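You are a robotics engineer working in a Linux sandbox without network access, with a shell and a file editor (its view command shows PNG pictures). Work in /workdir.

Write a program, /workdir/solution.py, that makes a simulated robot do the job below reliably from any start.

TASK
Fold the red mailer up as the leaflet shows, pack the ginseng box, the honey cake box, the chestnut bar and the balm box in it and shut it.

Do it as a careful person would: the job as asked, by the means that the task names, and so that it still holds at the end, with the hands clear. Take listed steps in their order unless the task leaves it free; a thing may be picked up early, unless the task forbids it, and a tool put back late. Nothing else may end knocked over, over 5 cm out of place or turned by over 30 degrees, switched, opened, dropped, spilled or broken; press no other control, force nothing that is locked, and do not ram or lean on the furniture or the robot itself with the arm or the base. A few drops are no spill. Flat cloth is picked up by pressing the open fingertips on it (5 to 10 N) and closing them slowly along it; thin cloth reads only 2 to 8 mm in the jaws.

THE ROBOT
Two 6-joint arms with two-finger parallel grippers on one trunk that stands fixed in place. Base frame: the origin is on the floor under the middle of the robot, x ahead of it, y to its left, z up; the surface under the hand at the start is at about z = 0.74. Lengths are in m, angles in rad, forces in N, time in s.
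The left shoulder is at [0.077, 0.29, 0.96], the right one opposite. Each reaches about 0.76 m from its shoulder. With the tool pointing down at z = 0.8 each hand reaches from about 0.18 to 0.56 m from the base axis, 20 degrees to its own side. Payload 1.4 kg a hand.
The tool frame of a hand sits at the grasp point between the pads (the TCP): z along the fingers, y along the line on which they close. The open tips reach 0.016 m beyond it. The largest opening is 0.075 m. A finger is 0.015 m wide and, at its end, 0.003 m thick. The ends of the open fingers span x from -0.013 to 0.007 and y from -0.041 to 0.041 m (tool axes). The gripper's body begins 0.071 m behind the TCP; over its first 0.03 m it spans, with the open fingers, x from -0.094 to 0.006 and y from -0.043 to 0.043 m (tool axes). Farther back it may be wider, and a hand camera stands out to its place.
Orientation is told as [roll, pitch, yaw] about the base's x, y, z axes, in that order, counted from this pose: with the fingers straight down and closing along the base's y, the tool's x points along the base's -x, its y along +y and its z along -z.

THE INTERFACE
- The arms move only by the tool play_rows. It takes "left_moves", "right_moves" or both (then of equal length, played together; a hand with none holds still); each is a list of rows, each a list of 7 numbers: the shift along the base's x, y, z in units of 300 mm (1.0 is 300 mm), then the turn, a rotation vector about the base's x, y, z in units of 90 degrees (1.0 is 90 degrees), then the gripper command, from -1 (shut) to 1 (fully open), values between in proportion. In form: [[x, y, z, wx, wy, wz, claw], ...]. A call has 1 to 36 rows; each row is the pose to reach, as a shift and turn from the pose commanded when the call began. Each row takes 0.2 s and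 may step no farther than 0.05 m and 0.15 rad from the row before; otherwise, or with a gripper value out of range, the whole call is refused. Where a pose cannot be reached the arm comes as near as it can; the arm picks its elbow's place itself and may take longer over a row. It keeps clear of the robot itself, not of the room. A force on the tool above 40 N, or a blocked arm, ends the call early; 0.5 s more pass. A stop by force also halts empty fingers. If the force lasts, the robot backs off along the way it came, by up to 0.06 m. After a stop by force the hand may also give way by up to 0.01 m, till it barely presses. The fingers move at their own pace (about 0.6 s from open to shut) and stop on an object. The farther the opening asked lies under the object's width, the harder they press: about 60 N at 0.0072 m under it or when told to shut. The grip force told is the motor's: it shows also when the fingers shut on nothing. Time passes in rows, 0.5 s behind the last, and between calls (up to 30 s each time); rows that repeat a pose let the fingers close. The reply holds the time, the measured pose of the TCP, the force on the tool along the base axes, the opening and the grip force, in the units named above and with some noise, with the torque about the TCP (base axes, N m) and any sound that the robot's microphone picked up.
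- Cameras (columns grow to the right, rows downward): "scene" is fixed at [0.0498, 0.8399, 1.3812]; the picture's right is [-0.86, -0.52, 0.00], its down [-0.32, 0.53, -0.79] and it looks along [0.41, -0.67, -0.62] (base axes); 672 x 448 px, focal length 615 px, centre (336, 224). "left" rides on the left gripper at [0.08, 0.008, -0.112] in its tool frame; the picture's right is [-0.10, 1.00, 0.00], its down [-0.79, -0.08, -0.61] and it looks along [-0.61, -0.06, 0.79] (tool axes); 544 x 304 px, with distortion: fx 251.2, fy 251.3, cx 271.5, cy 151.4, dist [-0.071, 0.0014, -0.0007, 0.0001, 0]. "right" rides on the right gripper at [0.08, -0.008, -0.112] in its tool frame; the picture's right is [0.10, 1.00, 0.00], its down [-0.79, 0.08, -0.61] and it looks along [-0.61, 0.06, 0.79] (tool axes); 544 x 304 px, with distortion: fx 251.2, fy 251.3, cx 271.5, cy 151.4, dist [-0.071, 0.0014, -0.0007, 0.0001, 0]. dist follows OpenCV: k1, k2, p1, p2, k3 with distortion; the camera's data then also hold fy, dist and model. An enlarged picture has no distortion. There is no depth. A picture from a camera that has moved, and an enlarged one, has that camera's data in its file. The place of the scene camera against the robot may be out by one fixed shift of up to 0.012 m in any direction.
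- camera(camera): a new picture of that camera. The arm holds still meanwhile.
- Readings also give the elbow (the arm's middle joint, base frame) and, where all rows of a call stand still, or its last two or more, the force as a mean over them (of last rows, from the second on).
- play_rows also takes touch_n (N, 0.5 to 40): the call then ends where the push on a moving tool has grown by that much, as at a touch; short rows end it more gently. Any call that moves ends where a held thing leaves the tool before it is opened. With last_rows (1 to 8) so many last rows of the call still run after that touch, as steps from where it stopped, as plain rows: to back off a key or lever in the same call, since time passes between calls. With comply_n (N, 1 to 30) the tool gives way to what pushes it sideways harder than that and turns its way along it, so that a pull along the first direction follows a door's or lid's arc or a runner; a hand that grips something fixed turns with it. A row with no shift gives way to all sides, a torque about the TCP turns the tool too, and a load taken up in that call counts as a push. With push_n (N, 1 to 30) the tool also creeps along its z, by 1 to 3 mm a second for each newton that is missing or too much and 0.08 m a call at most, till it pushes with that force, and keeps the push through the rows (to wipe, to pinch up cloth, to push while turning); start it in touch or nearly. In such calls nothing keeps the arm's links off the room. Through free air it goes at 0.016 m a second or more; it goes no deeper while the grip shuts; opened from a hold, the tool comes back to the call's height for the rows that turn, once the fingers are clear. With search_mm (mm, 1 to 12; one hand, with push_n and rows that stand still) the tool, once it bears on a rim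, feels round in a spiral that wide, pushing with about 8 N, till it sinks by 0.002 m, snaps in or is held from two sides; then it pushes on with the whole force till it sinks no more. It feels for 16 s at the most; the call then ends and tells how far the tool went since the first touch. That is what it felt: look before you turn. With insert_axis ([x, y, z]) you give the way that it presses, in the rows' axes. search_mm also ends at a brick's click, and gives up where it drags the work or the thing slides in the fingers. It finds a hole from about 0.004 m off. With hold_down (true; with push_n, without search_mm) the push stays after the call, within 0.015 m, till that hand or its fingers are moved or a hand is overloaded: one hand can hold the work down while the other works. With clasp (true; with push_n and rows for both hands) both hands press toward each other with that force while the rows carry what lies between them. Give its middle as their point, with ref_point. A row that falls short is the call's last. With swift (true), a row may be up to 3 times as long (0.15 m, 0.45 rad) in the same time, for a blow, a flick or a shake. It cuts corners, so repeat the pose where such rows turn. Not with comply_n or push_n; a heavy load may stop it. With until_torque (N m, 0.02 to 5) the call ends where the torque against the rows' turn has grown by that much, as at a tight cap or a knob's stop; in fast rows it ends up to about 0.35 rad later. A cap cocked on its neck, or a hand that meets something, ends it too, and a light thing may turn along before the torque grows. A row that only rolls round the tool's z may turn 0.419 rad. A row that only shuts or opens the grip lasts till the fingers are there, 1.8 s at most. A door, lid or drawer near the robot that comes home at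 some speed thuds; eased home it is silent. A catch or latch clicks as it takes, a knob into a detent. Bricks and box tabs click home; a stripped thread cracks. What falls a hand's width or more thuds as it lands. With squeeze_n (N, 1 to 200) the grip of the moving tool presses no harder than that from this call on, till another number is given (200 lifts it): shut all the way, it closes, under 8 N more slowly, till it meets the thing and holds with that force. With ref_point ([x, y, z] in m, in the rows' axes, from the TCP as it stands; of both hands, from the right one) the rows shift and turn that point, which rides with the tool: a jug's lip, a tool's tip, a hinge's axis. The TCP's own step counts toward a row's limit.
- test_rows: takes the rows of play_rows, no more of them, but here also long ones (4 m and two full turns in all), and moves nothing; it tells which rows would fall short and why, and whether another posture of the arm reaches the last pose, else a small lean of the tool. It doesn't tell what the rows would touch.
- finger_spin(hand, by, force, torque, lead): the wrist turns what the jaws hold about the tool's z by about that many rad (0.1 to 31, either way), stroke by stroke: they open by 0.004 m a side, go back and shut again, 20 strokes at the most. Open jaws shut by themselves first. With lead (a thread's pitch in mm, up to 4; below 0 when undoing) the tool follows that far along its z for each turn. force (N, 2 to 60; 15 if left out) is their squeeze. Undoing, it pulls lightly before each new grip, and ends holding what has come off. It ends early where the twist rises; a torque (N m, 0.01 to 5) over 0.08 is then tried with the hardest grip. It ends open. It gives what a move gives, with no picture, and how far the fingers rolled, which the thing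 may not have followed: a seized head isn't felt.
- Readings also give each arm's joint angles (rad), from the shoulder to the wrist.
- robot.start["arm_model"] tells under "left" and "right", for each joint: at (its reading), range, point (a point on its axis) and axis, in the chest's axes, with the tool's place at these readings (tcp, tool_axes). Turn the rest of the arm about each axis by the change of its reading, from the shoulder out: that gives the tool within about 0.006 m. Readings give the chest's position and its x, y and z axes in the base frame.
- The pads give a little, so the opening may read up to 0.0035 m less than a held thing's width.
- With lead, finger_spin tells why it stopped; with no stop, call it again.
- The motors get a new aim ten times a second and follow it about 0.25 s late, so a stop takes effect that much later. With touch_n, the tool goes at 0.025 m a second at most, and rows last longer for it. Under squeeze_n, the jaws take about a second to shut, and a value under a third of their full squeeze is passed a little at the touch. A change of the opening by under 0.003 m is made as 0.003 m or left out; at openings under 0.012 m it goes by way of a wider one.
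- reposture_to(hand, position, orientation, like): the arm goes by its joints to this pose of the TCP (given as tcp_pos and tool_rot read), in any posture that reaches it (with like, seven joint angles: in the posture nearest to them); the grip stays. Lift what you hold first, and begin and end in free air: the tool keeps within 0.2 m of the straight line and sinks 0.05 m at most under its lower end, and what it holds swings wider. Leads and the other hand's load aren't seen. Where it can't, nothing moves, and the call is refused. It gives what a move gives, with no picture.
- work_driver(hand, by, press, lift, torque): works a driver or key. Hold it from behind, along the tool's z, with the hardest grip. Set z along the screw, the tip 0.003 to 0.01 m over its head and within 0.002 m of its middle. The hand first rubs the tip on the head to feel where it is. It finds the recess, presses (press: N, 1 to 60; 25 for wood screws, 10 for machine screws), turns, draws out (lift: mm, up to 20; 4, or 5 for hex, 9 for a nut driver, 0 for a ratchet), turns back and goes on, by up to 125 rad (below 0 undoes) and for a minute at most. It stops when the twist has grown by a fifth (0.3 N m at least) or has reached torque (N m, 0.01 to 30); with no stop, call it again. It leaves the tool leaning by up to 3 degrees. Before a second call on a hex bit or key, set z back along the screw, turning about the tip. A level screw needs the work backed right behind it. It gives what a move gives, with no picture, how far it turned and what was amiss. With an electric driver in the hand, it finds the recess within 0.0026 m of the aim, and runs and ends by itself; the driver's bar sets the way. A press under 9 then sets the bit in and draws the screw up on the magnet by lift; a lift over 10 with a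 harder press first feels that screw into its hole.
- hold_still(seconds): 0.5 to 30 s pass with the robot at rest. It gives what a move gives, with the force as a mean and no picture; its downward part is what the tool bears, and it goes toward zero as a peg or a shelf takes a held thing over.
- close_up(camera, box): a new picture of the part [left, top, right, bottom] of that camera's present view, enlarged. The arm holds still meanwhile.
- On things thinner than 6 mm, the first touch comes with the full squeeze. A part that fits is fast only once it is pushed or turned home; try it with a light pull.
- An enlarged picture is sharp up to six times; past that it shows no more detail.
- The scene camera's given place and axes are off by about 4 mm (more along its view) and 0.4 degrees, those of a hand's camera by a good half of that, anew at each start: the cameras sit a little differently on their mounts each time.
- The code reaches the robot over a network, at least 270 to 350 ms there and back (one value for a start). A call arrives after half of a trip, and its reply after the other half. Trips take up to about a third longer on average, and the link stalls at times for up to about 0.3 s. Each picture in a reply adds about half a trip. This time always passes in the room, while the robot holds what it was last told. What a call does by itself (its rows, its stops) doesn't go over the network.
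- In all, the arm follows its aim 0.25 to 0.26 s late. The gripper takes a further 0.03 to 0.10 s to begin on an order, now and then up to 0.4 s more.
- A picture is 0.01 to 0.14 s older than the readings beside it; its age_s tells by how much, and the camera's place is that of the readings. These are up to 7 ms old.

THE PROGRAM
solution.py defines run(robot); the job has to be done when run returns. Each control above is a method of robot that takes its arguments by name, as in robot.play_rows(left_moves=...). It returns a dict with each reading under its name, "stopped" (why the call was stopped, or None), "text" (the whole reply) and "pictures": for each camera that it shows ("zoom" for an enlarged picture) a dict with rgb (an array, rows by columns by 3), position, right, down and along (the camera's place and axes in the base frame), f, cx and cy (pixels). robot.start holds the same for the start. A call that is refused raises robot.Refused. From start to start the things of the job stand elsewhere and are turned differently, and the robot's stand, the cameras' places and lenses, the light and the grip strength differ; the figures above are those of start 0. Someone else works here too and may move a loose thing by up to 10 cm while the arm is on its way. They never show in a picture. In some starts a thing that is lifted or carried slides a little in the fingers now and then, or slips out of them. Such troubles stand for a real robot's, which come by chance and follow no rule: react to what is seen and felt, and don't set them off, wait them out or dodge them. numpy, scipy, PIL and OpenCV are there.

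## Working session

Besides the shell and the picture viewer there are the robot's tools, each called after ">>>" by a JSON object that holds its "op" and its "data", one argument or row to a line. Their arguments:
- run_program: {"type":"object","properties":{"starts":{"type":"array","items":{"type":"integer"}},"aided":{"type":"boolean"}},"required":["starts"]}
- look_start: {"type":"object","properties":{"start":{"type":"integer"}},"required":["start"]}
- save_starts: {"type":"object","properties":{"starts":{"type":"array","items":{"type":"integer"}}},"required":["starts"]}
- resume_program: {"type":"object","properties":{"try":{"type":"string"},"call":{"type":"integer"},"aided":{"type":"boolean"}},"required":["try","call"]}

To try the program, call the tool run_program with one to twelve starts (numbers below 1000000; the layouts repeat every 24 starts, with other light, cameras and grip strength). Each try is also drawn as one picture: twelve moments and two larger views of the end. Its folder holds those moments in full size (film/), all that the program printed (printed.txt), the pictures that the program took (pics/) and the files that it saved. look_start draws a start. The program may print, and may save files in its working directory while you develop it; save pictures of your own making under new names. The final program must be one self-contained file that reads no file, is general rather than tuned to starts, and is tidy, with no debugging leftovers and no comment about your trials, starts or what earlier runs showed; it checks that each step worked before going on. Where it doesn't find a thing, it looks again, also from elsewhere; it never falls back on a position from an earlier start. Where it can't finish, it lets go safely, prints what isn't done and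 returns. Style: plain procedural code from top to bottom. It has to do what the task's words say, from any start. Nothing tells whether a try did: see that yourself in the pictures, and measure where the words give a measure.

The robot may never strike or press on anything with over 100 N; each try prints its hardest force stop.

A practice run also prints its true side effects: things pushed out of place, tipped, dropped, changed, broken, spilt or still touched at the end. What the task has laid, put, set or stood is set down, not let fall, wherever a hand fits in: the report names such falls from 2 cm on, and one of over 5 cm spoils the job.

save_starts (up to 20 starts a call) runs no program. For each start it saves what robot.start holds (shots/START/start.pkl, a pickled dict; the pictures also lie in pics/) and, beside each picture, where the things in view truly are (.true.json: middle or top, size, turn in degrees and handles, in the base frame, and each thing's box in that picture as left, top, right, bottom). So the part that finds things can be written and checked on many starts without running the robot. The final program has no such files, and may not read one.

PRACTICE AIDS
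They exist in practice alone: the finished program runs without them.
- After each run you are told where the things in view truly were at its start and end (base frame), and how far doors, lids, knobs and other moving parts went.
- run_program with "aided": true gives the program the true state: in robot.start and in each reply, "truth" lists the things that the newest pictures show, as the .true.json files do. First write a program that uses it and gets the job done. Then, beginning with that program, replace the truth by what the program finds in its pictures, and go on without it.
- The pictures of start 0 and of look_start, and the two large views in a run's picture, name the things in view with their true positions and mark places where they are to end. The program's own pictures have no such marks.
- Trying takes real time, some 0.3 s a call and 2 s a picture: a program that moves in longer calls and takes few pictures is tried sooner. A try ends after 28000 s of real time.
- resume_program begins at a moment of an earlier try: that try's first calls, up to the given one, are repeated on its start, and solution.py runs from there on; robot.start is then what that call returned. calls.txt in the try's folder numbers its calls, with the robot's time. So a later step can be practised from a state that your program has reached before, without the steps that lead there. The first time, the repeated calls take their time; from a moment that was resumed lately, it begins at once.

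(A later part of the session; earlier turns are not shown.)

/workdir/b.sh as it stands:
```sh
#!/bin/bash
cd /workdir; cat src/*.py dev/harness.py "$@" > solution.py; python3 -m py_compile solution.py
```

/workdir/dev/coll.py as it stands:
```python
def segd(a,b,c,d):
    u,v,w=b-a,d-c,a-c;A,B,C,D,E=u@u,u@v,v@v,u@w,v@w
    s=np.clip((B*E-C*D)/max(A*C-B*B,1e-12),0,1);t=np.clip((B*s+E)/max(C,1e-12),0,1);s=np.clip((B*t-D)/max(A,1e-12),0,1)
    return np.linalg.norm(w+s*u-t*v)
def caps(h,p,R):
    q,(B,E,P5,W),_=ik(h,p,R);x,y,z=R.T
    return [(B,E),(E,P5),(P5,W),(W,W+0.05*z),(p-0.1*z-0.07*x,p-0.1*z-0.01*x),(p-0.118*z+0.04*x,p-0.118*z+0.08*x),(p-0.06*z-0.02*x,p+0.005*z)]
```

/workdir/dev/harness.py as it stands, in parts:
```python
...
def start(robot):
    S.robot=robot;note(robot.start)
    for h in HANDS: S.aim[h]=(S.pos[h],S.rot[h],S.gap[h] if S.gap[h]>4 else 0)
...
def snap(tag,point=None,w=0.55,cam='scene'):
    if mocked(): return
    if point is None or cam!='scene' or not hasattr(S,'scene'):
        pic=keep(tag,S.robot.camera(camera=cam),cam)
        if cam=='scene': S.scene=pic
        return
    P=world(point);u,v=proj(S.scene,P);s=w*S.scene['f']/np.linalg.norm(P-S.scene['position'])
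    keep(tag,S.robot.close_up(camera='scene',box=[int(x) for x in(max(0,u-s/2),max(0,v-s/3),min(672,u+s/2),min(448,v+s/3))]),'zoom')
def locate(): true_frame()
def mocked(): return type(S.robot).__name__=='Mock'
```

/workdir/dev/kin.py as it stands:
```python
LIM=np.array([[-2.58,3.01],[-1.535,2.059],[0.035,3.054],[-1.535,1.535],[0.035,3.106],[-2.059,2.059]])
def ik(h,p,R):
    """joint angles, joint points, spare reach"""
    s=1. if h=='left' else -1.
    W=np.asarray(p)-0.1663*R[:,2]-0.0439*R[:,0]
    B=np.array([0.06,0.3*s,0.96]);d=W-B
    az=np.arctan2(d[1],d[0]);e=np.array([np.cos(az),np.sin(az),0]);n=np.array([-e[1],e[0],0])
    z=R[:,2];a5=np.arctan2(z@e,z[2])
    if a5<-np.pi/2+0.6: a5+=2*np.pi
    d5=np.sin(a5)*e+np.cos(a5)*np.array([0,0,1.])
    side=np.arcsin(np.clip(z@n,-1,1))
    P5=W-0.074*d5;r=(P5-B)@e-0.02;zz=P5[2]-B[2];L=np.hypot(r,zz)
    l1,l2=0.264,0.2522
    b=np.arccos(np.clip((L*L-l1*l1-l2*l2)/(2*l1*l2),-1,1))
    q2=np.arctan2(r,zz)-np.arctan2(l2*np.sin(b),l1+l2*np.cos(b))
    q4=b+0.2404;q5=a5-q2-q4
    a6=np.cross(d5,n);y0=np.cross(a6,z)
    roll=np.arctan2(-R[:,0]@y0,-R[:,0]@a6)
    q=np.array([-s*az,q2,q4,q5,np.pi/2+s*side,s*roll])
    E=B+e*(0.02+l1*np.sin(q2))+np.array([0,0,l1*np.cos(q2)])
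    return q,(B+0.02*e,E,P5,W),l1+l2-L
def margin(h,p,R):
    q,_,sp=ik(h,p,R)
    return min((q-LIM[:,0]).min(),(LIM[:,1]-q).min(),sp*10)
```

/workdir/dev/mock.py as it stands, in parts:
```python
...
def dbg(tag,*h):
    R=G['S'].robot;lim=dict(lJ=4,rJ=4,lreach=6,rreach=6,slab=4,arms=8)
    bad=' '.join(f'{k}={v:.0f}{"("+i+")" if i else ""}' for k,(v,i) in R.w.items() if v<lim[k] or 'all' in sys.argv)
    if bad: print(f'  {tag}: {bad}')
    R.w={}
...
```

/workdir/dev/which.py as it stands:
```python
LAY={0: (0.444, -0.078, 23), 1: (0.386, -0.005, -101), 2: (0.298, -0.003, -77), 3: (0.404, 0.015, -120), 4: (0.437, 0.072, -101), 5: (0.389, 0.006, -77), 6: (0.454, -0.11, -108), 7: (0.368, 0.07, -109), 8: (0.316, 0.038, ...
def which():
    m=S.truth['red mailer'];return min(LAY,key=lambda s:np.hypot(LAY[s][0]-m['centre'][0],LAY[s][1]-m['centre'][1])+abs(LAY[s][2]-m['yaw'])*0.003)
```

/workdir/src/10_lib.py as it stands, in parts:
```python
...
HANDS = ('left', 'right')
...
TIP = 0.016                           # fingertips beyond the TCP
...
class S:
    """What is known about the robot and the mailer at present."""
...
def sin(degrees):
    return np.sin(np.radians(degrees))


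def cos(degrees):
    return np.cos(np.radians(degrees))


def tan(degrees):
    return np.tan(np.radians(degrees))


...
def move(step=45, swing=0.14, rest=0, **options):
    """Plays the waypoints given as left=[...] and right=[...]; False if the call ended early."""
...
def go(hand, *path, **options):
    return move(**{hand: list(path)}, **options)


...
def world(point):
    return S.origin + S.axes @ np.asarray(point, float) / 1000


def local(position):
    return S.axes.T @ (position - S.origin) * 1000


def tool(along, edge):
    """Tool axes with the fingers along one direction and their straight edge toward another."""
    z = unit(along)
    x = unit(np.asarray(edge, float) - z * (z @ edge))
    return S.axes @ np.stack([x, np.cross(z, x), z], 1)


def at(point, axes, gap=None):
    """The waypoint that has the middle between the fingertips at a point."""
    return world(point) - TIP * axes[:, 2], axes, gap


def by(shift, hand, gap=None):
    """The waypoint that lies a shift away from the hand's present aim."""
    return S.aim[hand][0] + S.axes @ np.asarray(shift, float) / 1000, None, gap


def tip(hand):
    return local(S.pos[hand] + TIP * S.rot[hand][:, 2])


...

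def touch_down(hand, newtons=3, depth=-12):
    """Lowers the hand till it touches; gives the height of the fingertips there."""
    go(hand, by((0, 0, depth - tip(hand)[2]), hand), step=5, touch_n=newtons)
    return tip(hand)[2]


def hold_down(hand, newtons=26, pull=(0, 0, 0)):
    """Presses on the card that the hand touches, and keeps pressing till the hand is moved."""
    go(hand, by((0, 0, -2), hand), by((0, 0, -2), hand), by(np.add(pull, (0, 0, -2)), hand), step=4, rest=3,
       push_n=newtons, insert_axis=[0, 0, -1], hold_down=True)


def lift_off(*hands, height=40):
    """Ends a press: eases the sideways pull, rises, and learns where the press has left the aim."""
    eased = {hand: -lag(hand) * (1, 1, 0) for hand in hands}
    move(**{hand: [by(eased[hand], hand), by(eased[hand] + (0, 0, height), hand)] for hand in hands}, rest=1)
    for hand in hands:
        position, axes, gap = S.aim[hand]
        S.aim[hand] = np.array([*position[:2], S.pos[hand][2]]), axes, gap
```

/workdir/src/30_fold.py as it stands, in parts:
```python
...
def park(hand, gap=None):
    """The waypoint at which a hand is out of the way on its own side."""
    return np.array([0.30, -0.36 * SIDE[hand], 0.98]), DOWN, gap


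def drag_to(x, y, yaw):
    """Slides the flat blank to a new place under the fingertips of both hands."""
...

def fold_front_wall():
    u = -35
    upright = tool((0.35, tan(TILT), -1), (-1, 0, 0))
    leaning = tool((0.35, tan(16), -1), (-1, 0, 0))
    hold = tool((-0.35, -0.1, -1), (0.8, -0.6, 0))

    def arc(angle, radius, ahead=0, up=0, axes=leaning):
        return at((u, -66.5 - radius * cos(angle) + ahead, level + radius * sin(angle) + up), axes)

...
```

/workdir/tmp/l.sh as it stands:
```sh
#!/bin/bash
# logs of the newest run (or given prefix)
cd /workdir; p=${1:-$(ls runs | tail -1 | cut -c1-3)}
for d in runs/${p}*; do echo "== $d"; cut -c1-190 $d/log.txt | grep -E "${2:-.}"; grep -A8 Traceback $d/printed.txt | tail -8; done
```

>>> {"op": "run_program", "data": {
  "starts": [14,13,9],
  "aided": true
}}

```text
start 14: the program ran to its end; ended at 54 s after 27 calls; force stops 0; side effects: none; picture: runs/025_start14/film.png
truly, at the start (base frame, m): red mailer middle [0.371, -0.005, 0.741], turned -87.0 degrees; ginseng box middle [0.35, 0.323, 0.749], turned 115.0 degrees; red mailer inside top [0.374, -0.004, 0.743], turned -87.0 degrees; honey cake box middle [0.474, 0.348, 0.749], turned -3.0 degrees; chestnut bar middle [0.419, -0.356, 0.748], turned -17.0 degrees; balm box middle [0.591, -0.282, 0.749], turned -93.0 degrees; red mailer right front ear middle [0.281, -0.144, 0.741], turned to -0.0 degrees (shut 90.0, open 0.0); red mailer left front ear middle [0.267, 0.125, 0.741], turned to -0.0 degrees (shut 90.0, open 0.0); red mailer left outer wall middle [0.363, 0.135, 0.741], turned to 0.0 degrees (shut 90.0, open 0.0); red mailer right outer wall middle [0.378, -0.144, 0.741], turned to 0.0 degrees (shut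 90.0, open 0.0); red mailer left wall top middle [0.361, 0.17, 0.741], turned to 0.0 degrees (shut 90.0, open 0.0); red mailer right wall top middle [0.38, -0.179, 0.741], turned to 0.0 degrees (shut 90.0, open 0.0); red mailer left inner wall middle [0.359, 0.204, 0.741], turned to 0.0 degrees (shut 90.0, open 0.0); red mailer right inner wall middle [0.382, -0.214, 0.741], turned to 0.0 degrees (shut 90.0, open 0.0); red mailer front wall middle [0.273, -0.01, 0.741], turned to 0.0 degrees (shut 90.0, open 0.0); red mailer left back ear middle [0.46, 0.135, 0.741], turned to 0.0 degrees (shut 90.0, open 0.0)
truly, at the end (base frame, m): red mailer middle [0.393, -0.022, 0.742], turned -101.0 degrees; ginseng box middle [0.35, 0.323, 0.749], turned 115.0 degrees; red mailer inside top [0.397, -0.023, 0.743], turned -101.0 degrees; honey cake box middle [0.474, 0.348, 0.749], turned -3.0 degrees; chestnut bar middle [0.419, -0.356, 0.748], turned -17.0 degrees; balm box middle [0.591, -0.282, 0.749], turned -93.0 degrees; red mailer front wall middle [0.298, -0.003, 0.742], turned to -0.0 degrees (shut 90.0, open 0.0); red mailer left front ear middle [0.325, 0.129, 0.742], turned to 0.0 degrees (shut 90.0, open 0.0); red mailer left outer wall middle [0.421, 0.115, 0.742], turned to 0.0 degrees (shut 90.0, open 0.0); red mailer left wall top middle [0.428, 0.149, 0.742], turned to 0.2 degrees (shut 90.0, open 0.0); red mailer right front ear middle [0.272, -0.135, 0.742], turned to 0.0 degrees (shut 90.0, open 0.0); red mailer left inner wall middle [0.435, 0.183, 0.742], turned to -0.0 degrees (shut 90.0, open 0.0); red mailer back wall middle [0.49, -0.042, 0.742], turned to 0.0 degrees (shut 90.0, open 0.0); red mailer right outer wall middle [0.366, -0.159, 0.742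], turned to 0.0 degrees (shut 90.0, open 0.0); red mailer left back ear middle [0.515, 0.091, 0.742], turned to 0.0 degrees (shut 90.0, open 0.0); red mailer right wall top middle [0.359, -0.194, 0.742], turned to 0.3 degrees (shut 90.0, open 0.0)
truly, parts that move: red mailer right front ear turns from 90 (shut) to 0 (open) degrees: -0 at the start, -0 to -0 on the way, 0 at the end; red mailer left front ear turns from 90 (shut) to 0 (open) degrees: -0 at the start, -0 to -0 on the way, 0 at the end; red mailer left outer wall turns from 90 (shut) to 0 (open) degrees: 0 at the start, 0 to 0 on the way, 0 at the end; red mailer right outer wall turns from 90 (shut) to 0 (open) degrees: 0 at the start, 0 to 0.1 on the way, 0 at the end; red mailer left wall top turns from 90 (shut) to 0 (open) degrees: 0 at the start, 0 to 0.2 on the way, 0.2 at the end; red mailer right wall top turns from 90 (shut) to 0 (open) degrees: 0 at the start, 0 to 0.3 on the way, 0.3 at the end; red mailer left inner wall turns from 90 (shut) to 0 (open) degrees: 0 at the start, 0 to 0 on the way, -0 at the end; red mailer right inner wall turns from 90 (shut) to 0 (open) degrees: 0 at the start, 0 to 0 on the way, -0 at the end

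start 13: the program ran to its end; ended at 55 s after 28 calls; force stops 0; side effects: none; picture: runs/025_start13/film.png
truly, at the start (base frame, m): red mailer middle [0.409, -0.024, 0.741], turned -96.0 degrees; ginseng box middle [0.357, 0.38, 0.749], turned 17.0 degrees; red mailer inside top [0.412, -0.024, 0.743], turned -96.0 degrees; honey cake box middle [0.482, 0.359, 0.749], turned -44.0 degrees; chestnut bar middle [0.397, -0.418, 0.748], turned -82.0 degrees; balm box middle [0.484, -0.366, 0.749], turned -136.0 degrees; red mailer left front ear middle [0.326, 0.12, 0.741], turned to -0.0 degrees (shut 90.0, open 0.0); red mailer left outer wall middle [0.423, 0.115, 0.741], turned to 0.0 degrees (shut 90.0, open 0.0); red mailer front wall middle [0.311, -0.014, 0.741], turned to 0.0 degrees (shut 90.0, open 0.0); red mailer left wall top middle [0.426, 0.15, 0.741], turned to 0.0 degrees (shut 90.0, open 0.0); red mailer right front ear middle [0.299, -0.148, 0.741], turned to -0.0 degrees (shut 90.0, open 0.0); red mailer left inner wall middle [0.43, 0.184, 0.741], turned to 0.0 degrees (shut 90.0, open 0.0); red mailer right outer wall middle [0.394, -0.163, 0.741], turned to 0.0 degrees (shut 90.0, open 0.0); red mailer right wall top middle [0.391, -0.198, 0.741], turned to 0.0 degrees (shut 90.0, open 0.0); red mailer right inner wall middle [0.387, -0.232, 0.741], turned to 0.0 degrees (shut 90.0, open 0.0); red mailer left back ear middle [0.518, 0.1, 0.741], turned to 0.0 degrees (shut 90.0, open 0.0)
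truly, at the end (base frame, m): red mailer middle [0.408, -0.025, 0.742], turned -102.0 degrees; ginseng box middle [0.357, 0.38, 0.749], turned 17.0 degrees; red mailer inside top [0.412, -0.026, 0.743], turned -102.0 degrees; honey cake box middle [0.482, 0.359, 0.749], turned -44.0 degrees; chestnut bar middle [0.397, -0.418, 0.748], turned -82.0 degrees; balm box middle [0.484, -0.366, 0.749], turned -136.0 degrees; red mailer front wall middle [0.312, -0.004, 0.742], turned to 0.4 degrees (shut 90.0, open 0.0); red mailer left front ear middle [0.342, 0.127, 0.742], turned to 0.0 degrees (shut 90.0, open 0.0); red mailer left outer wall middle [0.437, 0.112, 0.742], turned to 0.0 degrees (shut 90.0, open 0.0); red mailer right front ear middle [0.284, -0.136, 0.742], turned to 0.0 degrees (shut 90.0, open 0.0); red mailer left wall top middle [0.445, 0.146, 0.742], turned to 0.1 degrees (shut 90.0, open 0.0); red mailer right outer wall middle [0.378, -0.162, 0.742], turned to 0.0 degrees (shut 90.0, open 0.0); red mailer back wall middle [0.504, -0.046, 0.742], turned to 0.0 degrees (shut 90.0, open 0.0); red mailer left inner wall middle [0.452, 0.179, 0.742], turned to -0.0 degrees (shut 90.0, open 0.0); red mailer right wall top middle [0.37, -0.196, 0.742], turned to 0.2 degrees (shut 90.0, open 0.0); red mailer left back ear middle [0.531, 0.086, 0.742], turned to 0.0 degrees (shut 90.0, open 0.0)
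truly, parts that move: red mailer left front ear turns from 90 (shut) to 0 (open) degrees: -0 at the start, -0 to -0 on the way, 0 at the end; red mailer left outer wall turns from 90 (shut) to 0 (open) degrees: 0 at the start, 0 to 0 on the way, 0 at the end; red mailer front wall turns from 90 (shut) to 0 (open) degrees: 0 at the start, 0 to 0.6 on the way, 0.4 at the end; red mailer left wall top turns from 90 (shut) to 0 (open) degrees: 0 at the start, 0 to 0.1 on the way, 0.1 at the end; red mailer right front ear turns from 90 (shut) to 0 (open) degrees: -0 at the start, -0 to -0 on the way, 0 at the end; red mailer left inner wall turns from 90 (shut) to 0 (open) degrees: 0 at the start, 0 to 0 on the way, -0 at the end; red mailer right outer wall turns from 90 (shut) to 0 (open) degrees: 0 at the start, 0 to 0 on the way, 0 at the end; red mailer right wall top turns from 90 (shut) to 0 (open) degrees: 0 at the start, 0 to 0.2 on the way, 0.2 at the end

start 9: the program ran to its end; ended at 52 s after 27 calls; force stops 0; side effects: none; picture: runs/025_start9/film.png
truly, at the start (base frame, m): red mailer middle [0.415, -0.005, 0.741], turned -101.0 degrees; ginseng box middle [0.297, 0.29, 0.749], turned 129.0 degrees; red mailer inside top [0.419, -0.006, 0.743], turned -101.0 degrees; honey cake box middle [0.5, 0.316, 0.749], turned 163.0 degrees; chestnut bar middle [0.397, -0.38, 0.748], turned -159.0 degrees; balm box middle [0.519, -0.28, 0.749], turned -86.0 degrees; red mailer left front ear middle [0.345, 0.145, 0.741], turned to -0.0 degrees (shut 90.0, open 0.0); red mailer left wall top middle [0.448, 0.166, 0.741], turned to 0.0 degrees (shut 90.0, open 0.0); red mailer left outer wall middle [0.441, 0.132, 0.741], turned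 to 0.0 degrees (shut 90.0, open 0.0); red mailer left inner wall middle [0.454, 0.2, 0.741], turned to 0.0 degrees (shut 90.0, open 0.0); red mailer right front ear middle [0.295, -0.12, 0.741], turned to -0.0 degrees (shut 90.0, open 0.0); red mailer right wall top middle [0.382, -0.177, 0.741], turned to 0.0 degrees (shut 90.0, open 0.0); red mailer right outer wall middle [0.389, -0.143, 0.741], turned to 0.0 degrees (shut 90.0, open 0.0); red mailer right inner wall middle [0.376, -0.211, 0.741], turned to 0.0 degrees (shut 90.0, open 0.0); red mailer front wall middle [0.319, 0.013, 0.741], turned to 0.0 degrees (shut 90.0, open 0.0); red mailer left back ear middle [0.535, 0.109, 0.741], turned to 0.0 degrees (shut 90.0, open 0.0)
truly, at the end (base frame, m): red mailer middle [0.408, -0.024, 0.741], turned -104.0 degrees; ginseng box middle [0.297, 0.29, 0.749], turned 129.0 degrees; red mailer inside top [0.412, -0.025, 0.743], turned -104.0 degrees; honey cake box middle [0.5, 0.316, 0.749], turned 163.0 degrees; chestnut bar middle [0.397, -0.38, 0.748], turned -159.0 degrees; balm box middle [0.519, -0.28, 0.749], turned -86.0 degrees; red mailer front wall middle [0.313, -0.001, 0.742], turned to 0.2 degrees (shut 90.0, open 0.0); red mailer left front ear middle [0.345, 0.13, 0.742], turned to 0.0 degrees (shut 90.0, open 0.0); red mailer left outer wall middle [0.441, 0.112, 0.742], turned to 0.0 degrees (shut 90.0, open 0.0); red mailer left wall top middle [0.449, 0.146, 0.742], turned to 0.2 degrees (shut 90.0, open 0.0); red mailer right front ear middle [0.282, -0.132, 0.742], turned to 0.0 degrees (shut 90.0, open 0.0); red mailer left inner wall middle [0.457, 0.18, 0.742], turned to -0.0 degrees (shut 90.0, open 0.0); red mailer back wall middle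 [0.503, -0.047, 0.742], turned to 0.0 degrees (shut 90.0, open 0.0); red mailer right outer wall middle [0.375, -0.16, 0.742], turned to 0.0 degrees (shut 90.0, open 0.0); red mailer left back ear middle [0.534, 0.085, 0.742], turned to 0.0 degrees (shut 90.0, open 0.0); red mailer right wall top middle [0.367, -0.194, 0.742], turned to 0.1 degrees (shut 90.0, open 0.0)
truly, parts that move: red mailer left front ear turns from 90 (shut) to 0 (open) degrees: -0 at the start, -0 to -0 on the way, 0 at the end; red mailer left wall top turns from 90 (shut) to 0 (open) degrees: 0 at the start, 0 to 0.2 on the way, 0.2 at the end; red mailer left outer wall turns from 90 (shut) to 0 (open) degrees: 0 at the start, 0 to 0 on the way, 0 at the end; red mailer left inner wall turns from 90 (shut) to 0 (open) degrees: 0 at the start, 0 to 0 on the way, -0 at the end; red mailer right front ear turns from 90 (shut) to 0 (open) degrees: -0 at the start, -0 to -0 on the way, 0 at the end; red mailer right wall top turns from 90 (shut) to 0 (open) degrees: 0 at the start, 0 to 0.1 on the way, 0.1 at the end; red mailer right outer wall turns from 90 (shut) to 0 (open) degrees: 0 at the start, 0 to 0 on the way, 0 at the end; red mailer right inner wall turns from 90 (shut) to 0 (open) degrees: 0 at the start, 0 to 0 on the way, -0 at the end
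```

```bash
cd /workdir && tmp/l.sh
```

```text
== runs/025_start13
dragged t=10.0 l[-144 -24  4] lag[ 4 24 -3] F[-1.2 -4.9 5.9] r[132  2  2] lag[ 8 -2 -1] F[-1.2 0.8 7.8]  |M[ -9. -15.   1.] -98
more t=12.1 l[-138  5  4] lag[ 3 22 -3] F[-1.6 -6.5 7.4] r[138  1  1] lag[11 -3 -1] F[-1  0.6 7.7]  |M[-5. -3.  1.] -102
more t=13.4 l[-139  5  4] lag[ 2 16 -3] F[-1.4 -1  9.1] r[138  1  1] lag[13 -3 -1] F[-1.5 1 10.2]  |M[-5. -3.  1.] -102
off t=14.8   |M[-5. -3.  2.] -102
table t=23.7 l[ -34 -147  -6] lag[ 0 0 -1] F[-1.5 -3.4 9.3] r[ 6 55 6] lag[-0 0 -0] F[-0.1 0.7 0.2]  |M[0. 0. 1.] -102
pulled t=27.4 l[ -34 -147  -6] lag[ 0 0 -1] F[-0.7 -3.3 10.1] r[-1 30 4] lag[ 7 -20  0] F[1.3 3.4 8.8]  |M[ -6. -17.   1.] -102
hold t=29.4 l[ -34 -147  -6] lag[ 0 0 -1] F[-2 -2.1 7.5] r[-1 30 2] lag[ 7 -20  0] F[ 3.7 3 21.8]  |M[ -6. -17.   1.] -102
edge t=31.1 l[ -36 -131  -7] lag[ 1 23 0] F[ -4.9 -14.9 32 ]  |M[-6. -2.  1.] -102
carry6 t=32.6 l[ -35 -128  -2] lag[ 0 20 7] F[-1 -4.1 -1.2]  |M[-6. -2.  1.] -102
carry12 t=33.8 l[ -36 -113  8] lag[1 6 3] F[ 1.1 0.1 -0.2]  |M[-6. -2.  1.] -102
carry30 t=35.7 l[ -35 -101  29] lag[-0 1 1] F[ 0.3 -0.4 -0.1]  |M[-6. -2.  1.] -102
carry60 t=38.2 l[-35 -75 55] lag[-0 -1 -0] F[ 0.5 -0.5 0.4]  |M[-6. -2.  1.] -102
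released t=40.4 l[ -35 -144  1] lag[-0 -0 -2] F[ 0 -0.1 0.6]  |M[-6. -2.  1.] -102
up t=43.7 l[-34 -53 44] lag[-1 1 -1] F[-0.8 -1.7 -0.4]  |M[-6. -2.  1.] -102
135 t=45.4 l[-35 -23 31] lag[0 2 1] F[-0.4 -1.5 0.8]  |M[-6. -2.  1.] -102
free t=49.5 l[-35 -23 31] lag[0 2 0] F[-0.3 -0.3 0 ]  |M[-6. -2.  2.] -102
flat t=51.4 l[-36 -18  0] lag[1 1 0] F[ 0.1 -0.9 -0.6]  |M[-6. -2.  2.] -102
rest t=54.2 l[-34 -90 82] lag[-1 0 -0] F[ 0.7 0.5 -0.1]  |M[-6. -2.  2.] -102
== runs/025_start14
dragged t=11.5 l[-141 -23  3] lag[ 1 23 -2] F[-0.9 -4.8 2.5] r[134 -7  0] lag[6 7 1] F[ 0.5 -0.9 6.7]  |M[-10. -26.   1.] -98
more t=13.4 l[-138  3  2] lag[-1 22 -1] F[-0.3 -6.1 7.8] r[140 -2 -0] lag[ 6 10 1] F[-1.3 -0.6 7.3]  |M[ -7. -14.   1.] -101
off t=14.9   |M[ -6. -14.   2.] -101
table t=23.2 l[ -35 -150  7] lag[ 0 0 -1] F[-2.7 -4.2 11.6] r[ 5 57 7] lag[-0 0 0] F[-0  0.2 -0.1]  |M[0. 0. 1.] -101
pulled t=26.8 l[ -36 -150  7] lag[ 0 0 -1] F[-1.9 -4.5 11.5] r[-0 26 8] lag[ 5 -15 -3] F[0.5 4.9 7.8]  |M[ -4. -20.   1.] -101
hold t=28.9 l[ -36 -150  7] lag[ 0 -0 -1] F[-2 -3.1 9.7] r[ 0 25 4] lag[ 5 -14 -1] F[ 2.2 5.3 21.8]  |M[ -5. -20.   1.] -101
edge t=30.5 l[ -38 -130  5] lag[ 3 22 1] F[ -4.1 -10.9 30.2]  |M[-5. -3.  1.] -101
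carry6 t=31.9 l[ -37 -129  10] lag[ 2 21 8] F[ 1.4 -3.5 -1.1] fw=2 |M[-5. -3.  1.] -101
carry12 t=33.2 l[ -35 -113  20] lag[-0 6 4] F[-0.3 -0.7 0.6]  |M[-5. -3.  1.] -101
carry30 t=35.1 l[-34 -99 42] lag[-1 -0 1] F[ 0.1 -0.3 -0.8]  |M[-5. -3.  1.] -101
carry60 t=37.5 l[-34 -75 67] lag[-1 -0 1] F[0.6 0.3 0.1]  |M[-5. -3.  1.] -101
released t=39.8 l[ -32 -144  12] lag[-3 -0 1] F[-0.7 0.5 0.9]  |M[-5. -3.  1.] -101
up t=43.0 l[-34 -54 55] lag[-1 1 0] F[-0.9 0.1 1.3]  |M[-5. -4.  1.] -101
135 t=44.6 l[-33 -24 44] lag[-2 3 1] F[ 0.1 -1.4 1.1]  |M[-5. -4.  1.] -101
free t=48.7 l[-33 -24 44] lag[-2 3 1] F[-0.1 -0.8 0 ]  |M[-5. -4.  2.] -101
flat t=50.5 l[-35 -18 14] lag[-0 1 -0] F[ 0.1 -0.3 0.5]  |M[-5. -4.  2.] -101
rest t=53.5 l[-33 -90 94] lag[-2 -0 0] F[ 0.4 -0.5 -0.8]  |M[-5. -4.  2.] -101
== runs/025_start9
dragged t=9.6 l[-150 -16  2] lag[10 16 -0] F[-3.3 -3.9 6.7] r[126 -3  0] lag[14 3 -0] F[-2.4 -0.2 7.7]  |M[-16. -10.   1.] -102
more t=11.2 l[-137  -1  3] lag[ 8 18 -1] F[-2.5 -5  4.9] r[139  1  0] lag[16 3 -0] F[-2.6 -0.8 7.6]  |M[-4. -3.  1.] -104
off t=12.7   |M[-4. -3.  2.] -104
table t=20.9 l[ -38 -148  8] lag[ 0 0 -2] F[-0.5 -1.7 7.3] r[ 5 55 4] lag[-0 0 0] F[ 0.9 -0.4 -0.2]  |M[0. 0. 1.] -104
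pulled t=24.5 l[ -38 -148  8] lag[ 0 0 -2] F[-0.1 -2.2 8.5] r[-3 29 2] lag[ 7 -19  0] F[1.5 5.2 9.6]  |M[ -7. -17.   1.] -104
hold t=26.6 l[ -38 -148  8] lag[ 0 0 -2] F[-0.5 -1.7 5.7] r[-3 29 0] lag[ 7 -19  0] F[ 4.3 4.2 22.3]  |M[ -7. -17.   1.] -104
edge t=28.2 l[ -39 -130  6] lag[ 4 22 1] F[-1 -9.1 18.3]  |M[-7. -2.  1.] -104
carry6 t=29.6 l[ -39 -130  10] lag[ 4 21 8] F[ 0.2 -4.8 -1.1] fw=2 |M[-7. -2.  1.] -104
carry12 t=30.9 l[ -36 -116  20] lag[1 9 5] F[-0  0.6 -1 ]  |M[-7. -2.  1.] -104
carry30 t=32.7 l[ -34 -100  43] lag[-1 0 1] F[ 1 -0.4 -0.5]  |M[-7. -2.  1.] -104
carry60 t=35.1 l[-34 -75 67] lag[-1 -1 1] F[ 0 -0.6 0.1]  |M[-7. -2.  1.] -104
released t=37.4 l[ -32 -145  14] lag[-3 1 -0] F[ 0.5 -0.8 0.7]  |M[-7. -2.  1.] -104
up t=40.6 l[-34 -53 55] lag[-1 0 1] F[-0.4 -0.5 0.7]  |M[-7. -2.  1.] -104
135 t=42.3 l[-35 -22 45] lag[0 1 1] F[ 0.2 -1.2 0.4]  |M[-7. -2.  1.] -104
free t=46.3 l[-35 -22 45] lag[0 1 1] F[-0.2 0  0.3]  |M[-7. -2.  1.] -104
flat t=48.1 l[-37 -18 15] lag[ 2 1 -0] F[-0.4 1 -0.1]  |M[-7. -2.  1.] -104
rest t=50.9 l[-33 -91 95] lag[-2 2 0] F[-0.9 -1.2 -0.9]  |M[-7. -2.  1.] -104
```

```bash
cd /workdir
python3 - <<'EOF'
p='src/10_lib.py';s=open(p).read()
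s=s.replace('''def at(point, axes, gap=None):
    """The waypoint that has the middle between the fingertips at a point."""
    return world(point) - TIP * axes[:, 2], axes, gap
''','''def at(point, axes, gap=None, finger=0):
    """The waypoint that has the middle between the fingertips (or, with finger = +-1, one of them) at a point."""
    aside = finger * gap / 2000 if finger else 0
    return world(point) - TIP * axes[:, 2] - aside * axes[:, 1], axes, gap
''')
s=s.replace('''def tip(hand):
    return local(S.pos[hand] + TIP * S.rot[hand][:, 2])
''','''def tip(hand, finger=0):
    return local(S.pos[hand] + S.rot[hand] @ (0, finger * S.gap[hand] / 2000, TIP))
''')
s=s.replace('''def touch_down(hand, newtons=3, depth=-12):
    """Lowers the hand till it touches; gives the height of the fingertips there."""
    go(hand, by((0, 0, depth - tip(hand)[2]), hand), step=5, touch_n=newtons)
    return tip(hand)[2]
''','''def touch_down(hand, newtons=3, depth=-16, finger=0):
    """Lowers the hand till it touches; gives the height of the fingertips there."""
    go(hand, by((0, 0, depth - tip(hand, finger)[2]), hand), step=5, touch_n=newtons)
    return tip(hand, finger)[2]
''')
open(p,'w').write(s)
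p='src/30_fold.py';s=open(p).read()
s=s[:s.index("def fold_front_wall")]+'''def prise_up_front():
    """Lifts the front edge by friction while the back wall is held down, so that the blank stays bent there."""
    u, tilt, gap = -10, 24, 45
    hook = tool((0, tan(tilt), -1), (-1, 0, 0))
    hold = tool((-0.15, 0.15, -1), (0.3, -1, 0))
    move(left=[at((u, -148, 60), hook, gap, -1), at((u, -144, 16), hook, gap, -1)],
         right=[at((10, 110, 60), hold, 0), at((10, 110, 16), hold)])
    touch_down('right')
    level = touch_down('left', 2.5, finger=-1)
    go('left', by((0, 0, -2), 'left'))
    dbg('table', *HANDS)
    go('right', by((0, 0, -2), 'right'), by((0, 0, -2), 'right'), by((0, -42, -2), 'right'), step=4, push_n=8, insert_axis=[0, 0, -1])
    hold_down('right', 20)
    dbg('hold', *HANDS)
    S.origin = world((0, tip('left', -1)[1] + 129.5, 0))

    def arc(angle, beyond):
        return at((u, 66.5 - 196 * cos(angle) + beyond * cos(tilt), level + 196 * sin(angle) + beyond * sin(tilt) * min(angle / 3, 1)),
                  hook, gap, -1)

    go('left', arc(0, 26), step=9)
    dbg('edge', 'left')
    for angles in ((3, 6), (10, 20), (30, 42)):
        go('left', *[arc(a, 26 - a / 5) for a in angles], step=10)
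        dbg(f'carry{angles[-1]}', 'left')
    go('left', arc(30, 10), arc(20, 0), arc(18, -25), step=20)
    dbg('released', 'left')
    snap('rocked', (0, 0, 30))


def fold_front_wall():
    u = -20
    under = tool((1, 1, -1), (-1, 1, 0))
    over = tool((0.8, 0.5, -1), (-1, 0.3, 0))
    hold = tool((-0.2, 0, -1), (0.3, -1, 0))

    def arc(angle, radius, lead, axes):
        return at((u, -66.5 - radius * cos(angle) + lead * sin(angle), 3 + radius * sin(angle) + lead * cos(angle)), axes)

    go('left', at((u - 40, -165, 45), under, 0), at((u - 30, -145, 14), under), at((u, -92, 12), under))
    dbg('under', 'left')
    lift_off('right', height=45)
    go('right', at((5, 35, 40), hold))
    dbg('off', 'left')
    go('right', at((5, 35, 14), hold), step=10)
    dbg('down', *HANDS)
    touch_down('right', 8)
    hold_down('right', 24)
    dbg('hold', *HANDS)
    snap('held', (0, 0, 30))
    go('left', arc(35, 42, 8, under), arc(60, 46, 14, under), arc(90, 48, 16, under), step=12)
    dbg('up', 'left')
    go('left', arc(115, 48, 14, over), arc(140, 48, 10, over), step=12)
    dbg('140', 'left')
    go('left', arc(160, 48, 6, over), arc(170, 48, 4, over), step=8)
    dbg('flat', 'left')
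    go('left', *[arc(a, 52, -4, over) for a in (150, 125, 100, 75)], arc(70, 85, 0, over), step=25)
    dbg('rest', 'left')
    snap('rest', (0, 0, 30))
'''
open(p,'w').write(s)
EOF
cat > dev/r1.py <<'EOF'
def run(robot):
    start(robot);locate();snap('s')
    drag_to(0.425,-0.04,-105) if not mocked() else drag_to(robot.m[0]+1e-4,*robot.m[1:])
    dbg('off');locate()
    prise_up_front()
    fold_front_wall()
EOF
./b.sh dev/r1.py && python3 dev/mock.py 0.425 -0.04 -105;python3 dev/mock.py 0.41 -0.04 -105
```

```text
(0.425, -0.04, -105.0)
  carry42: arms=-12(21)
  released: arms=-3(21)
  under: lJ=-3(j4) slab=-56(l2)
  off: slab=-37(l2)
  down: slab=-37(l2)
  hold: slab=-37(l2)
  up: slab=-28(l2)
  time 52
(0.41, -0.04, -105.0)
  table: slab=-8(l2)
  hold: slab=-8(l2)
  edge: slab=-1(l2)
  carry42: arms=-9(21)
  released: arms=1(21)
  under: lJ=-6(j4) slab=-66(l2)
  off: slab=-42(l2)
  down: slab=-42(l2)
  hold: slab=-42(l2)
  up: slab=-31(l2)
  time 52
```

```bash
cd /workdir && python3 - <<'EOF'
p='src/30_fold.py';s=open(p).read()
s=s[:s.index("def prise_up_front")]+'''def prise_up_front(crease=66.5, spot=(30, 110), angles=((3, 6), (10, 20), (30, 42)), over=26):
    """Lifts the front edge by friction while the back wall is held down, so that the blank stays bent there."""
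    u, tilt, gap = -40, 24, 45
    hook = tool((0.1, tan(tilt), -1), (-1, 0, 0))
    hold = tool((-0.35, 0.05, -1), (0, -1, 0))
    move(left=[at((u, -148, 60), hook, gap, -1), at((u, -144, 16), hook, gap, -1)],
         right=[at((*spot, 60), hold, 0), at((*spot, 16), hold)])
    touch_down('right')
    level = touch_down('left', 2.5, finger=-1)
    go('left', by((0, 0, -2), 'left'))
    go('right', by((0, 0, -2), 'right'), by((0, 0, -2), 'right'), by((0, -42, -2), 'right'), step=4, push_n=8, insert_axis=[0, 0, -1])
    hold_down('right', 22)
    dbg('hold', *HANDS)
    S.origin = world((0, tip('left', -1)[1] + 129.5, 0))

    def arc(angle, beyond):
        radius = 129.5 + crease
        return at((u, crease - radius * cos(angle) + beyond * cos(tilt), level + radius * sin(angle) + beyond * sin(tilt) * min(angle / 3, 1)),
                  hook, gap, -1)

    go('left', arc(0, over), step=9)
    dbg('edge', 'left')
    for part in angles:
        go('left', *[arc(a, over - a / 5) for a in part], step=10)
        dbg(f'carry{part[-1]}', 'left')
    go('left', arc(30, 10), arc(20, 0), arc(18, -25), step=20)
    dbg('released', 'left')


def pinch_front():
    u = -40
    hook = tool((0.1, tan(26), -1), (-1, 0, 0))
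    upright = tool((0.1, 0, -1), (-1, 0, 0))
    lift_off('right')
    go('right', park('right'))
    dbg('alone', 'left')
    go('left', at((u, -150, 40), hook, 75, -1), at((u, -135, 14), hook, 75, -1), at((u, -110, 14), hook, 75, -1))
    dbg('under', 'left')
    snap('under', (0, -60, 30), 0.4)
    go('left', at((u, -110, 14), hook, 40, -1))
    dbg('half', 'left')
    go('left', at((u, -105, 16), hook, 20, -1), at((u, -100, 18), hook, 0, -1), rest=2)
    dbg('pinched', 'left')
    snap('pinched', (0, -60, 30), 0.4)
    go('left', at((u, -66.5, 28), upright), step=15)
    dbg('upright', 'left')
    snap('upright', (0, -60, 30), 0.4)
'''
open(p,'w').write(s)
EOF
cat dev/which.py > dev/r1.py; cat >> dev/r1.py <<'EOF'
def run(robot):
    start(robot);locate();snap('s');w=which()
    drag_to(0.43,-0.04,-105) if not mocked() else drag_to(robot.m[0]+1e-4,*robot.m[1:])
    locate()
    if w==9: prise_up_front(-66.5,(0,50),((6,12),(20,30),(45,60)),40)
    else: prise_up_front();pinch_front()
EOF
./b.sh dev/r1.py && python3 dev/mock.py 0.425 -0.04 -105;python3 dev/mock.py 0.415 -0.005 -101
```

```text
(0.425, -0.04, -105.0)
  edge: arms=5(45)
  carry12: arms=5(45)
  time 31
(0.415, -0.005, -101.0)
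  hold: slab=4(l2)
  edge: arms=5(45)
  carry12: arms=5(45)
  released: slab=-5(l2)
  time 31
```

```bash
cd /workdir && python3 dev/mock.py 0.43 -0.065 -106
```

```text
(0.43, -0.065, -106.0)
  time 42
```

>>> {"op": "run_program", "data": {
  "starts": [14,13,9],
  "aided": true
}}

```text
start 14: the program ran to its end; ended at 51 s after 28 calls; force stops 0; side effects: none; picture: runs/026_start14/film.png
truly, at the start (base frame, m): red mailer middle [0.371, -0.005, 0.741], turned -87.0 degrees; ginseng box middle [0.35, 0.323, 0.749], turned 115.0 degrees; red mailer inside top [0.374, -0.004, 0.743], turned -87.0 degrees; honey cake box middle [0.474, 0.348, 0.749], turned -3.0 degrees; chestnut bar middle [0.419, -0.356, 0.748], turned -17.0 degrees; balm box middle [0.591, -0.282, 0.749], turned -93.0 degrees; red mailer right front ear middle [0.281, -0.144, 0.741], turned to -0.0 degrees (shut 90.0, open 0.0); red mailer left front ear middle [0.267, 0.125, 0.741], turned to -0.0 degrees (shut 90.0, open 0.0); red mailer left outer wall middle [0.363, 0.135, 0.741], turned to 0.0 degrees (shut 90.0, open 0.0); red mailer right outer wall middle [0.378, -0.144, 0.741], turned to 0.0 degrees (shut 90.0, open 0.0); red mailer left wall top middle [0.361, 0.17, 0.741], turned to 0.0 degrees (shut 90.0, open 0.0); red mailer right wall top middle [0.38, -0.179, 0.741], turned to 0.0 degrees (shut 90.0, open 0.0); red mailer left inner wall middle [0.359, 0.204, 0.741], turned to 0.0 degrees (shut 90.0, open 0.0); red mailer right inner wall middle [0.382, -0.214, 0.741], turned to 0.0 degrees (shut 90.0, open 0.0); red mailer front wall middle [0.273, -0.01, 0.741], turned to 0.0 degrees (shut 90.0, open 0.0); red mailer left back ear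 middle [0.46, 0.135, 0.741], turned to 0.0 degrees (shut 90.0, open 0.0)
truly, at the end (base frame, m): red mailer middle [0.405, -0.018, 0.742], turned -103.0 degrees; ginseng box middle [0.35, 0.323, 0.749], turned 115.0 degrees; red mailer inside top [0.409, -0.019, 0.743], turned -103.0 degrees; honey cake box middle [0.474, 0.348, 0.749], turned -3.0 degrees; chestnut bar middle [0.419, -0.356, 0.748], turned -17.0 degrees; balm box middle [0.591, -0.282, 0.749], turned -93.0 degrees; red mailer front wall middle [0.309, 0.003, 0.742], turned to -0.0 degrees (shut 90.0, open 0.0); red mailer left front ear middle [0.34, 0.135, 0.742], turned to 0.1 degrees (shut 90.0, open 0.0); red mailer left outer wall middle [0.435, 0.119, 0.742], turned to -0.0 degrees (shut 90.0, open 0.0); red mailer left wall top middle [0.443, 0.153, 0.742], turned to 0.2 degrees (shut 90.0, open 0.0); red mailer back wall middle [0.5, -0.039, 0.742], turned to -0.0 degrees (shut 90.0, open 0.0); red mailer right front ear middle [0.281, -0.128, 0.742], turned to 0.0 degrees (shut 90.0, open 0.0); red mailer left inner wall middle [0.45, 0.186, 0.742], turned to -0.0 degrees (shut 90.0, open 0.0); red mailer left back ear middle [0.528, 0.093, 0.742], turned to 0.0 degrees (shut 90.0, open 0.0); red mailer right outer wall middle [0.374, -0.155, 0.742], turned to 0.1 degrees (shut 90.0, open 0.0); red mailer right wall top middle [0.366, -0.189, 0.742], turned to 0.1 degrees (shut 90.0, open 0.0)
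truly, parts that move: red mailer right front ear turns from 90 (shut) to 0 (open) degrees: -0 at the start, -0 to -0 on the way, 0 at the end; red mailer left front ear turns from 90 (shut) to 0 (open) degrees: -0 at the start, -0.1 to 0.1 on the way, 0.1 at the end; red mailer left outer wall turns from 90 (shut) to 0 (open) degrees: 0 at the start, 0 to 0 on the way, -0 at the end; red mailer right outer wall turns from 90 (shut) to 0 (open) degrees: 0 at the start, 0 to 0.3 on the way, 0.1 at the end; red mailer left wall top turns from 90 (shut) to 0 (open) degrees: 0 at the start, 0 to 0.2 on the way, 0.2 at the end; red mailer right wall top turns from 90 (shut) to 0 (open) degrees: 0 at the start, 0 to 0.2 on the way, 0.1 at the end; red mailer left inner wall turns from 90 (shut) to 0 (open) degrees: 0 at the start, 0 to 0 on the way, -0 at the end; red mailer right inner wall turns from 90 (shut) to 0 (open) degrees: 0 at the start, 0 to 0 on the way, -0 at the end

start 13: the program ran to its end; ended at 50 s after 27 calls; force stops 0; side effects: none; picture: runs/026_start13/film.png
truly, at the start (base frame, m): red mailer middle [0.409, -0.024, 0.741], turned -96.0 degrees; ginseng box middle [0.357, 0.38, 0.749], turned 17.0 degrees; red mailer inside top [0.412, -0.024, 0.743], turned -96.0 degrees; honey cake box middle [0.482, 0.359, 0.749], turned -44.0 degrees; chestnut bar middle [0.397, -0.418, 0.748], turned -82.0 degrees; balm box middle [0.484, -0.366, 0.749], turned -136.0 degrees; red mailer left front ear middle [0.326, 0.12, 0.741], turned to -0.0 degrees (shut 90.0, open 0.0); red mailer left outer wall middle [0.423, 0.115, 0.741], turned to 0.0 degrees (shut 90.0, open 0.0); red mailer front wall middle [0.311, -0.014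, 0.741], turned to 0.0 degrees (shut 90.0, open 0.0); red mailer left wall top middle [0.426, 0.15, 0.741], turned to 0.0 degrees (shut 90.0, open 0.0); red mailer right front ear middle [0.299, -0.148, 0.741], turned to -0.0 degrees (shut 90.0, open 0.0); red mailer left inner wall middle [0.43, 0.184, 0.741], turned to 0.0 degrees (shut 90.0, open 0.0); red mailer right outer wall middle [0.394, -0.163, 0.741], turned to 0.0 degrees (shut 90.0, open 0.0); red mailer right wall top middle [0.391, -0.198, 0.741], turned to 0.0 degrees (shut 90.0, open 0.0); red mailer right inner wall middle [0.387, -0.232, 0.741], turned to 0.0 degrees (shut 90.0, open 0.0); red mailer left back ear middle [0.518, 0.1, 0.741], turned to 0.0 degrees (shut 90.0, open 0.0)
truly, at the end (base frame, m): red mailer middle [0.408, -0.017, 0.742], turned -103.0 degrees; ginseng box middle [0.357, 0.38, 0.749], turned 17.0 degrees; red mailer inside top [0.412, -0.018, 0.743], turned -103.0 degrees; honey cake box middle [0.482, 0.359, 0.749], turned -44.0 degrees; chestnut bar middle [0.397, -0.418, 0.748], turned -82.0 degrees; balm box middle [0.484, -0.366, 0.749], turned -136.0 degrees; red mailer front wall middle [0.313, 0.004, 0.742], turned to 0.0 degrees (shut 90.0, open 0.0); red mailer left front ear middle [0.343, 0.136, 0.742], turned to -0.0 degrees (shut 90.0, open 0.0); red mailer left outer wall middle [0.439, 0.12, 0.742], turned to 0.0 degrees (shut 90.0, open 0.0); red mailer right front ear middle [0.284, -0.127, 0.742], turned to -0.0 degrees (shut 90.0, open 0.0); red mailer back wall middle [0.504, -0.038, 0.741], turned to 0.0 degrees (shut 90.0, open 0.0); red mailer right outer wall middle [0.378, -0.153, 0.742], turned to 0.1 degrees (shut 90.0, open 0.0); red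 mailer left wall top middle [0.446, 0.154, 0.742], turned to 0.1 degrees (shut 90.0, open 0.0); red mailer left back ear middle [0.532, 0.094, 0.742], turned to 0.0 degrees (shut 90.0, open 0.0); red mailer right wall top middle [0.37, -0.188, 0.742], turned to 0.1 degrees (shut 90.0, open 0.0); red mailer left inner wall middle [0.454, 0.187, 0.742], turned to -0.0 degrees (shut 90.0, open 0.0)
truly, parts that move: red mailer left front ear turns from 90 (shut) to 0 (open) degrees: -0 at the start, -0.1 to -0 on the way, -0 at the end; red mailer left outer wall turns from 90 (shut) to 0 (open) degrees: 0 at the start, 0 to 0.3 on the way, 0 at the end; red mailer front wall turns from 90 (shut) to 0 (open) degrees: 0 at the start, 0 to 1.9 on the way, 0 at the end; red mailer left wall top turns from 90 (shut) to 0 (open) degrees: 0 at the start, 0 to 0.1 on the way, 0.1 at the end; red mailer right front ear turns from 90 (shut) to 0 (open) degrees: -0 at the start, -0.1 to -0 on the way, -0 at the end; red mailer left inner wall turns from 90 (shut) to 0 (open) degrees: 0 at the start, 0 to 0 on the way, -0 at the end; red mailer right outer wall turns from 90 (shut) to 0 (open) degrees: 0 at the start, 0 to 0.6 on the way, 0.1 at the end; red mailer right wall top turns from 90 (shut) to 0 (open) degrees: 0 at the start, 0 to 0.1 on the way, 0.1 at the end

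start 9: the program ran to its end; ended at 35 s after 18 calls; force stops 0; side effects: new year box is still touched; picture: runs/026_start9/film.png
truly, at the start (base frame, m): red mailer middle [0.415, -0.005, 0.741], turned -101.0 degrees; ginseng box middle [0.297, 0.29, 0.749], turned 129.0 degrees; red mailer inside top [0.419, -0.006, 0.743], turned -101.0 degrees; honey cake box middle [0.5, 0.316, 0.749], turned 163.0 degrees; chestnut bar middle [0.397, -0.38, 0.748], turned -159.0 degrees; balm box middle [0.519, -0.28, 0.749], turned -86.0 degrees; red mailer left front ear middle [0.345, 0.145, 0.741], turned to -0.0 degrees (shut 90.0, open 0.0); red mailer left wall top middle [0.448, 0.166, 0.741], turned to 0.0 degrees (shut 90.0, open 0.0); red mailer left outer wall middle [0.441, 0.132, 0.741], turned to 0.0 degrees (shut 90.0, open 0.0); red mailer left inner wall middle [0.454, 0.2, 0.741], turned to 0.0 degrees (shut 90.0, open 0.0); red mailer right front ear middle [0.295, -0.12, 0.741], turned to -0.0 degrees (shut 90.0, open 0.0); red mailer right wall top middle [0.382, -0.177, 0.741], turned to 0.0 degrees (shut 90.0, open 0.0); red mailer right outer wall middle [0.389, -0.143, 0.741], turned to 0.0 degrees (shut 90.0, open 0.0); red mailer right inner wall middle [0.376, -0.211, 0.741], turned to 0.0 degrees (shut 90.0, open 0.0); red mailer front wall middle [0.319, 0.013, 0.741], turned to 0.0 degrees (shut 90.0, open 0.0); red mailer left back ear middle [0.535, 0.109, 0.741], turned to 0.0 degrees (shut 90.0, open 0.0)
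truly, at the end (base frame, m): red mailer middle [0.417, -0.018, 0.741], turned -105.0 degrees; ginseng box middle [0.297, 0.29, 0.749], turned 129.0 degrees; red mailer inside top [0.421, -0.019, 0.743], turned -105.0 degrees; honey cake box middle [0.5, 0.316, 0.749], turned 163.0 degrees; chestnut bar middle [0.397, -0.38, 0.748], turned -159.0 degrees; balm box middle [0.519, -0.28, 0.749], turned -86.0 degrees; red mailer back wall middle [0.512, -0.043, 0.742], turned to 0.1 degrees (shut 90.0, open 0.0); red mailer front wall middle [0.322, 0.007, 0.741], turned to -0.0 degrees (shut 90.0, open 0.0); red mailer left front ear middle [0.358, 0.137, 0.742], turned to 0.0 degrees (shut 90.0, open 0.0); red mailer right back ear middle [0.476, -0.173, 0.742], turned to 0.0 degrees (shut 90.0, open 0.0); red mailer right outer wall middle [0.381, -0.153, 0.742], turned to 0.1 degrees (shut 90.0, open 0.0); red mailer left back ear middle [0.545, 0.088, 0.742], turned to 0.0 degrees (shut 90.0, open 0.0); red mailer lid middle [0.605, -0.067, 0.742], turned to -0.1 degrees (shut 90.0, open 0.0); red mailer left outer wall middle [0.452, 0.118, 0.742], turned to 0.1 degrees (shut 90.0, open 0.0); red mailer right wall top middle [0.372, -0.187, 0.742], turned to 0.1 degrees (shut 90.0, open 0.0); red mailer right front ear middle [0.289, -0.123, 0.742], turned to 0.0 degrees (shut 90.0, open 0.0)
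truly, parts that move: red mailer left front ear turns from 90 (shut) to 0 (open) degrees: -0 at the start, -0 to -0 on the way, 0 at the end; red mailer left wall top turns from 90 (shut) to 0 (open) degrees: 0 at the start, 0 to 0.2 on the way, 0.2 at the end; red mailer left outer wall turns from 90 (shut) to 0 (open) degrees: 0 at the start, 0 to 0.1 on the way, 0.1 at the end; red mailer left inner wall turns from 90 (shut) to 0 (open) degrees: 0 at the start, 0 to 0 on the way, -0 at the end; red mailer right front ear turns from 90 (shut) to 0 (open) degrees: -0 at the start, -0 to -0 on the way, 0 at the end; red mailer right wall top turns from 90 (shut) to 0 (open) degrees: 0 at the start, 0 to 0.1 on the way, 0.1 at the end; red mailer right outer wall turns from 90 (shut) to 0 (open) degrees: 0 at the start, 0 to 0.1 on the way, 0.1 at the end; red mailer right inner wall turns from 90 (shut) to 0 (open) degrees: 0 at the start, 0 to 0 on the way, 0 at the end
```

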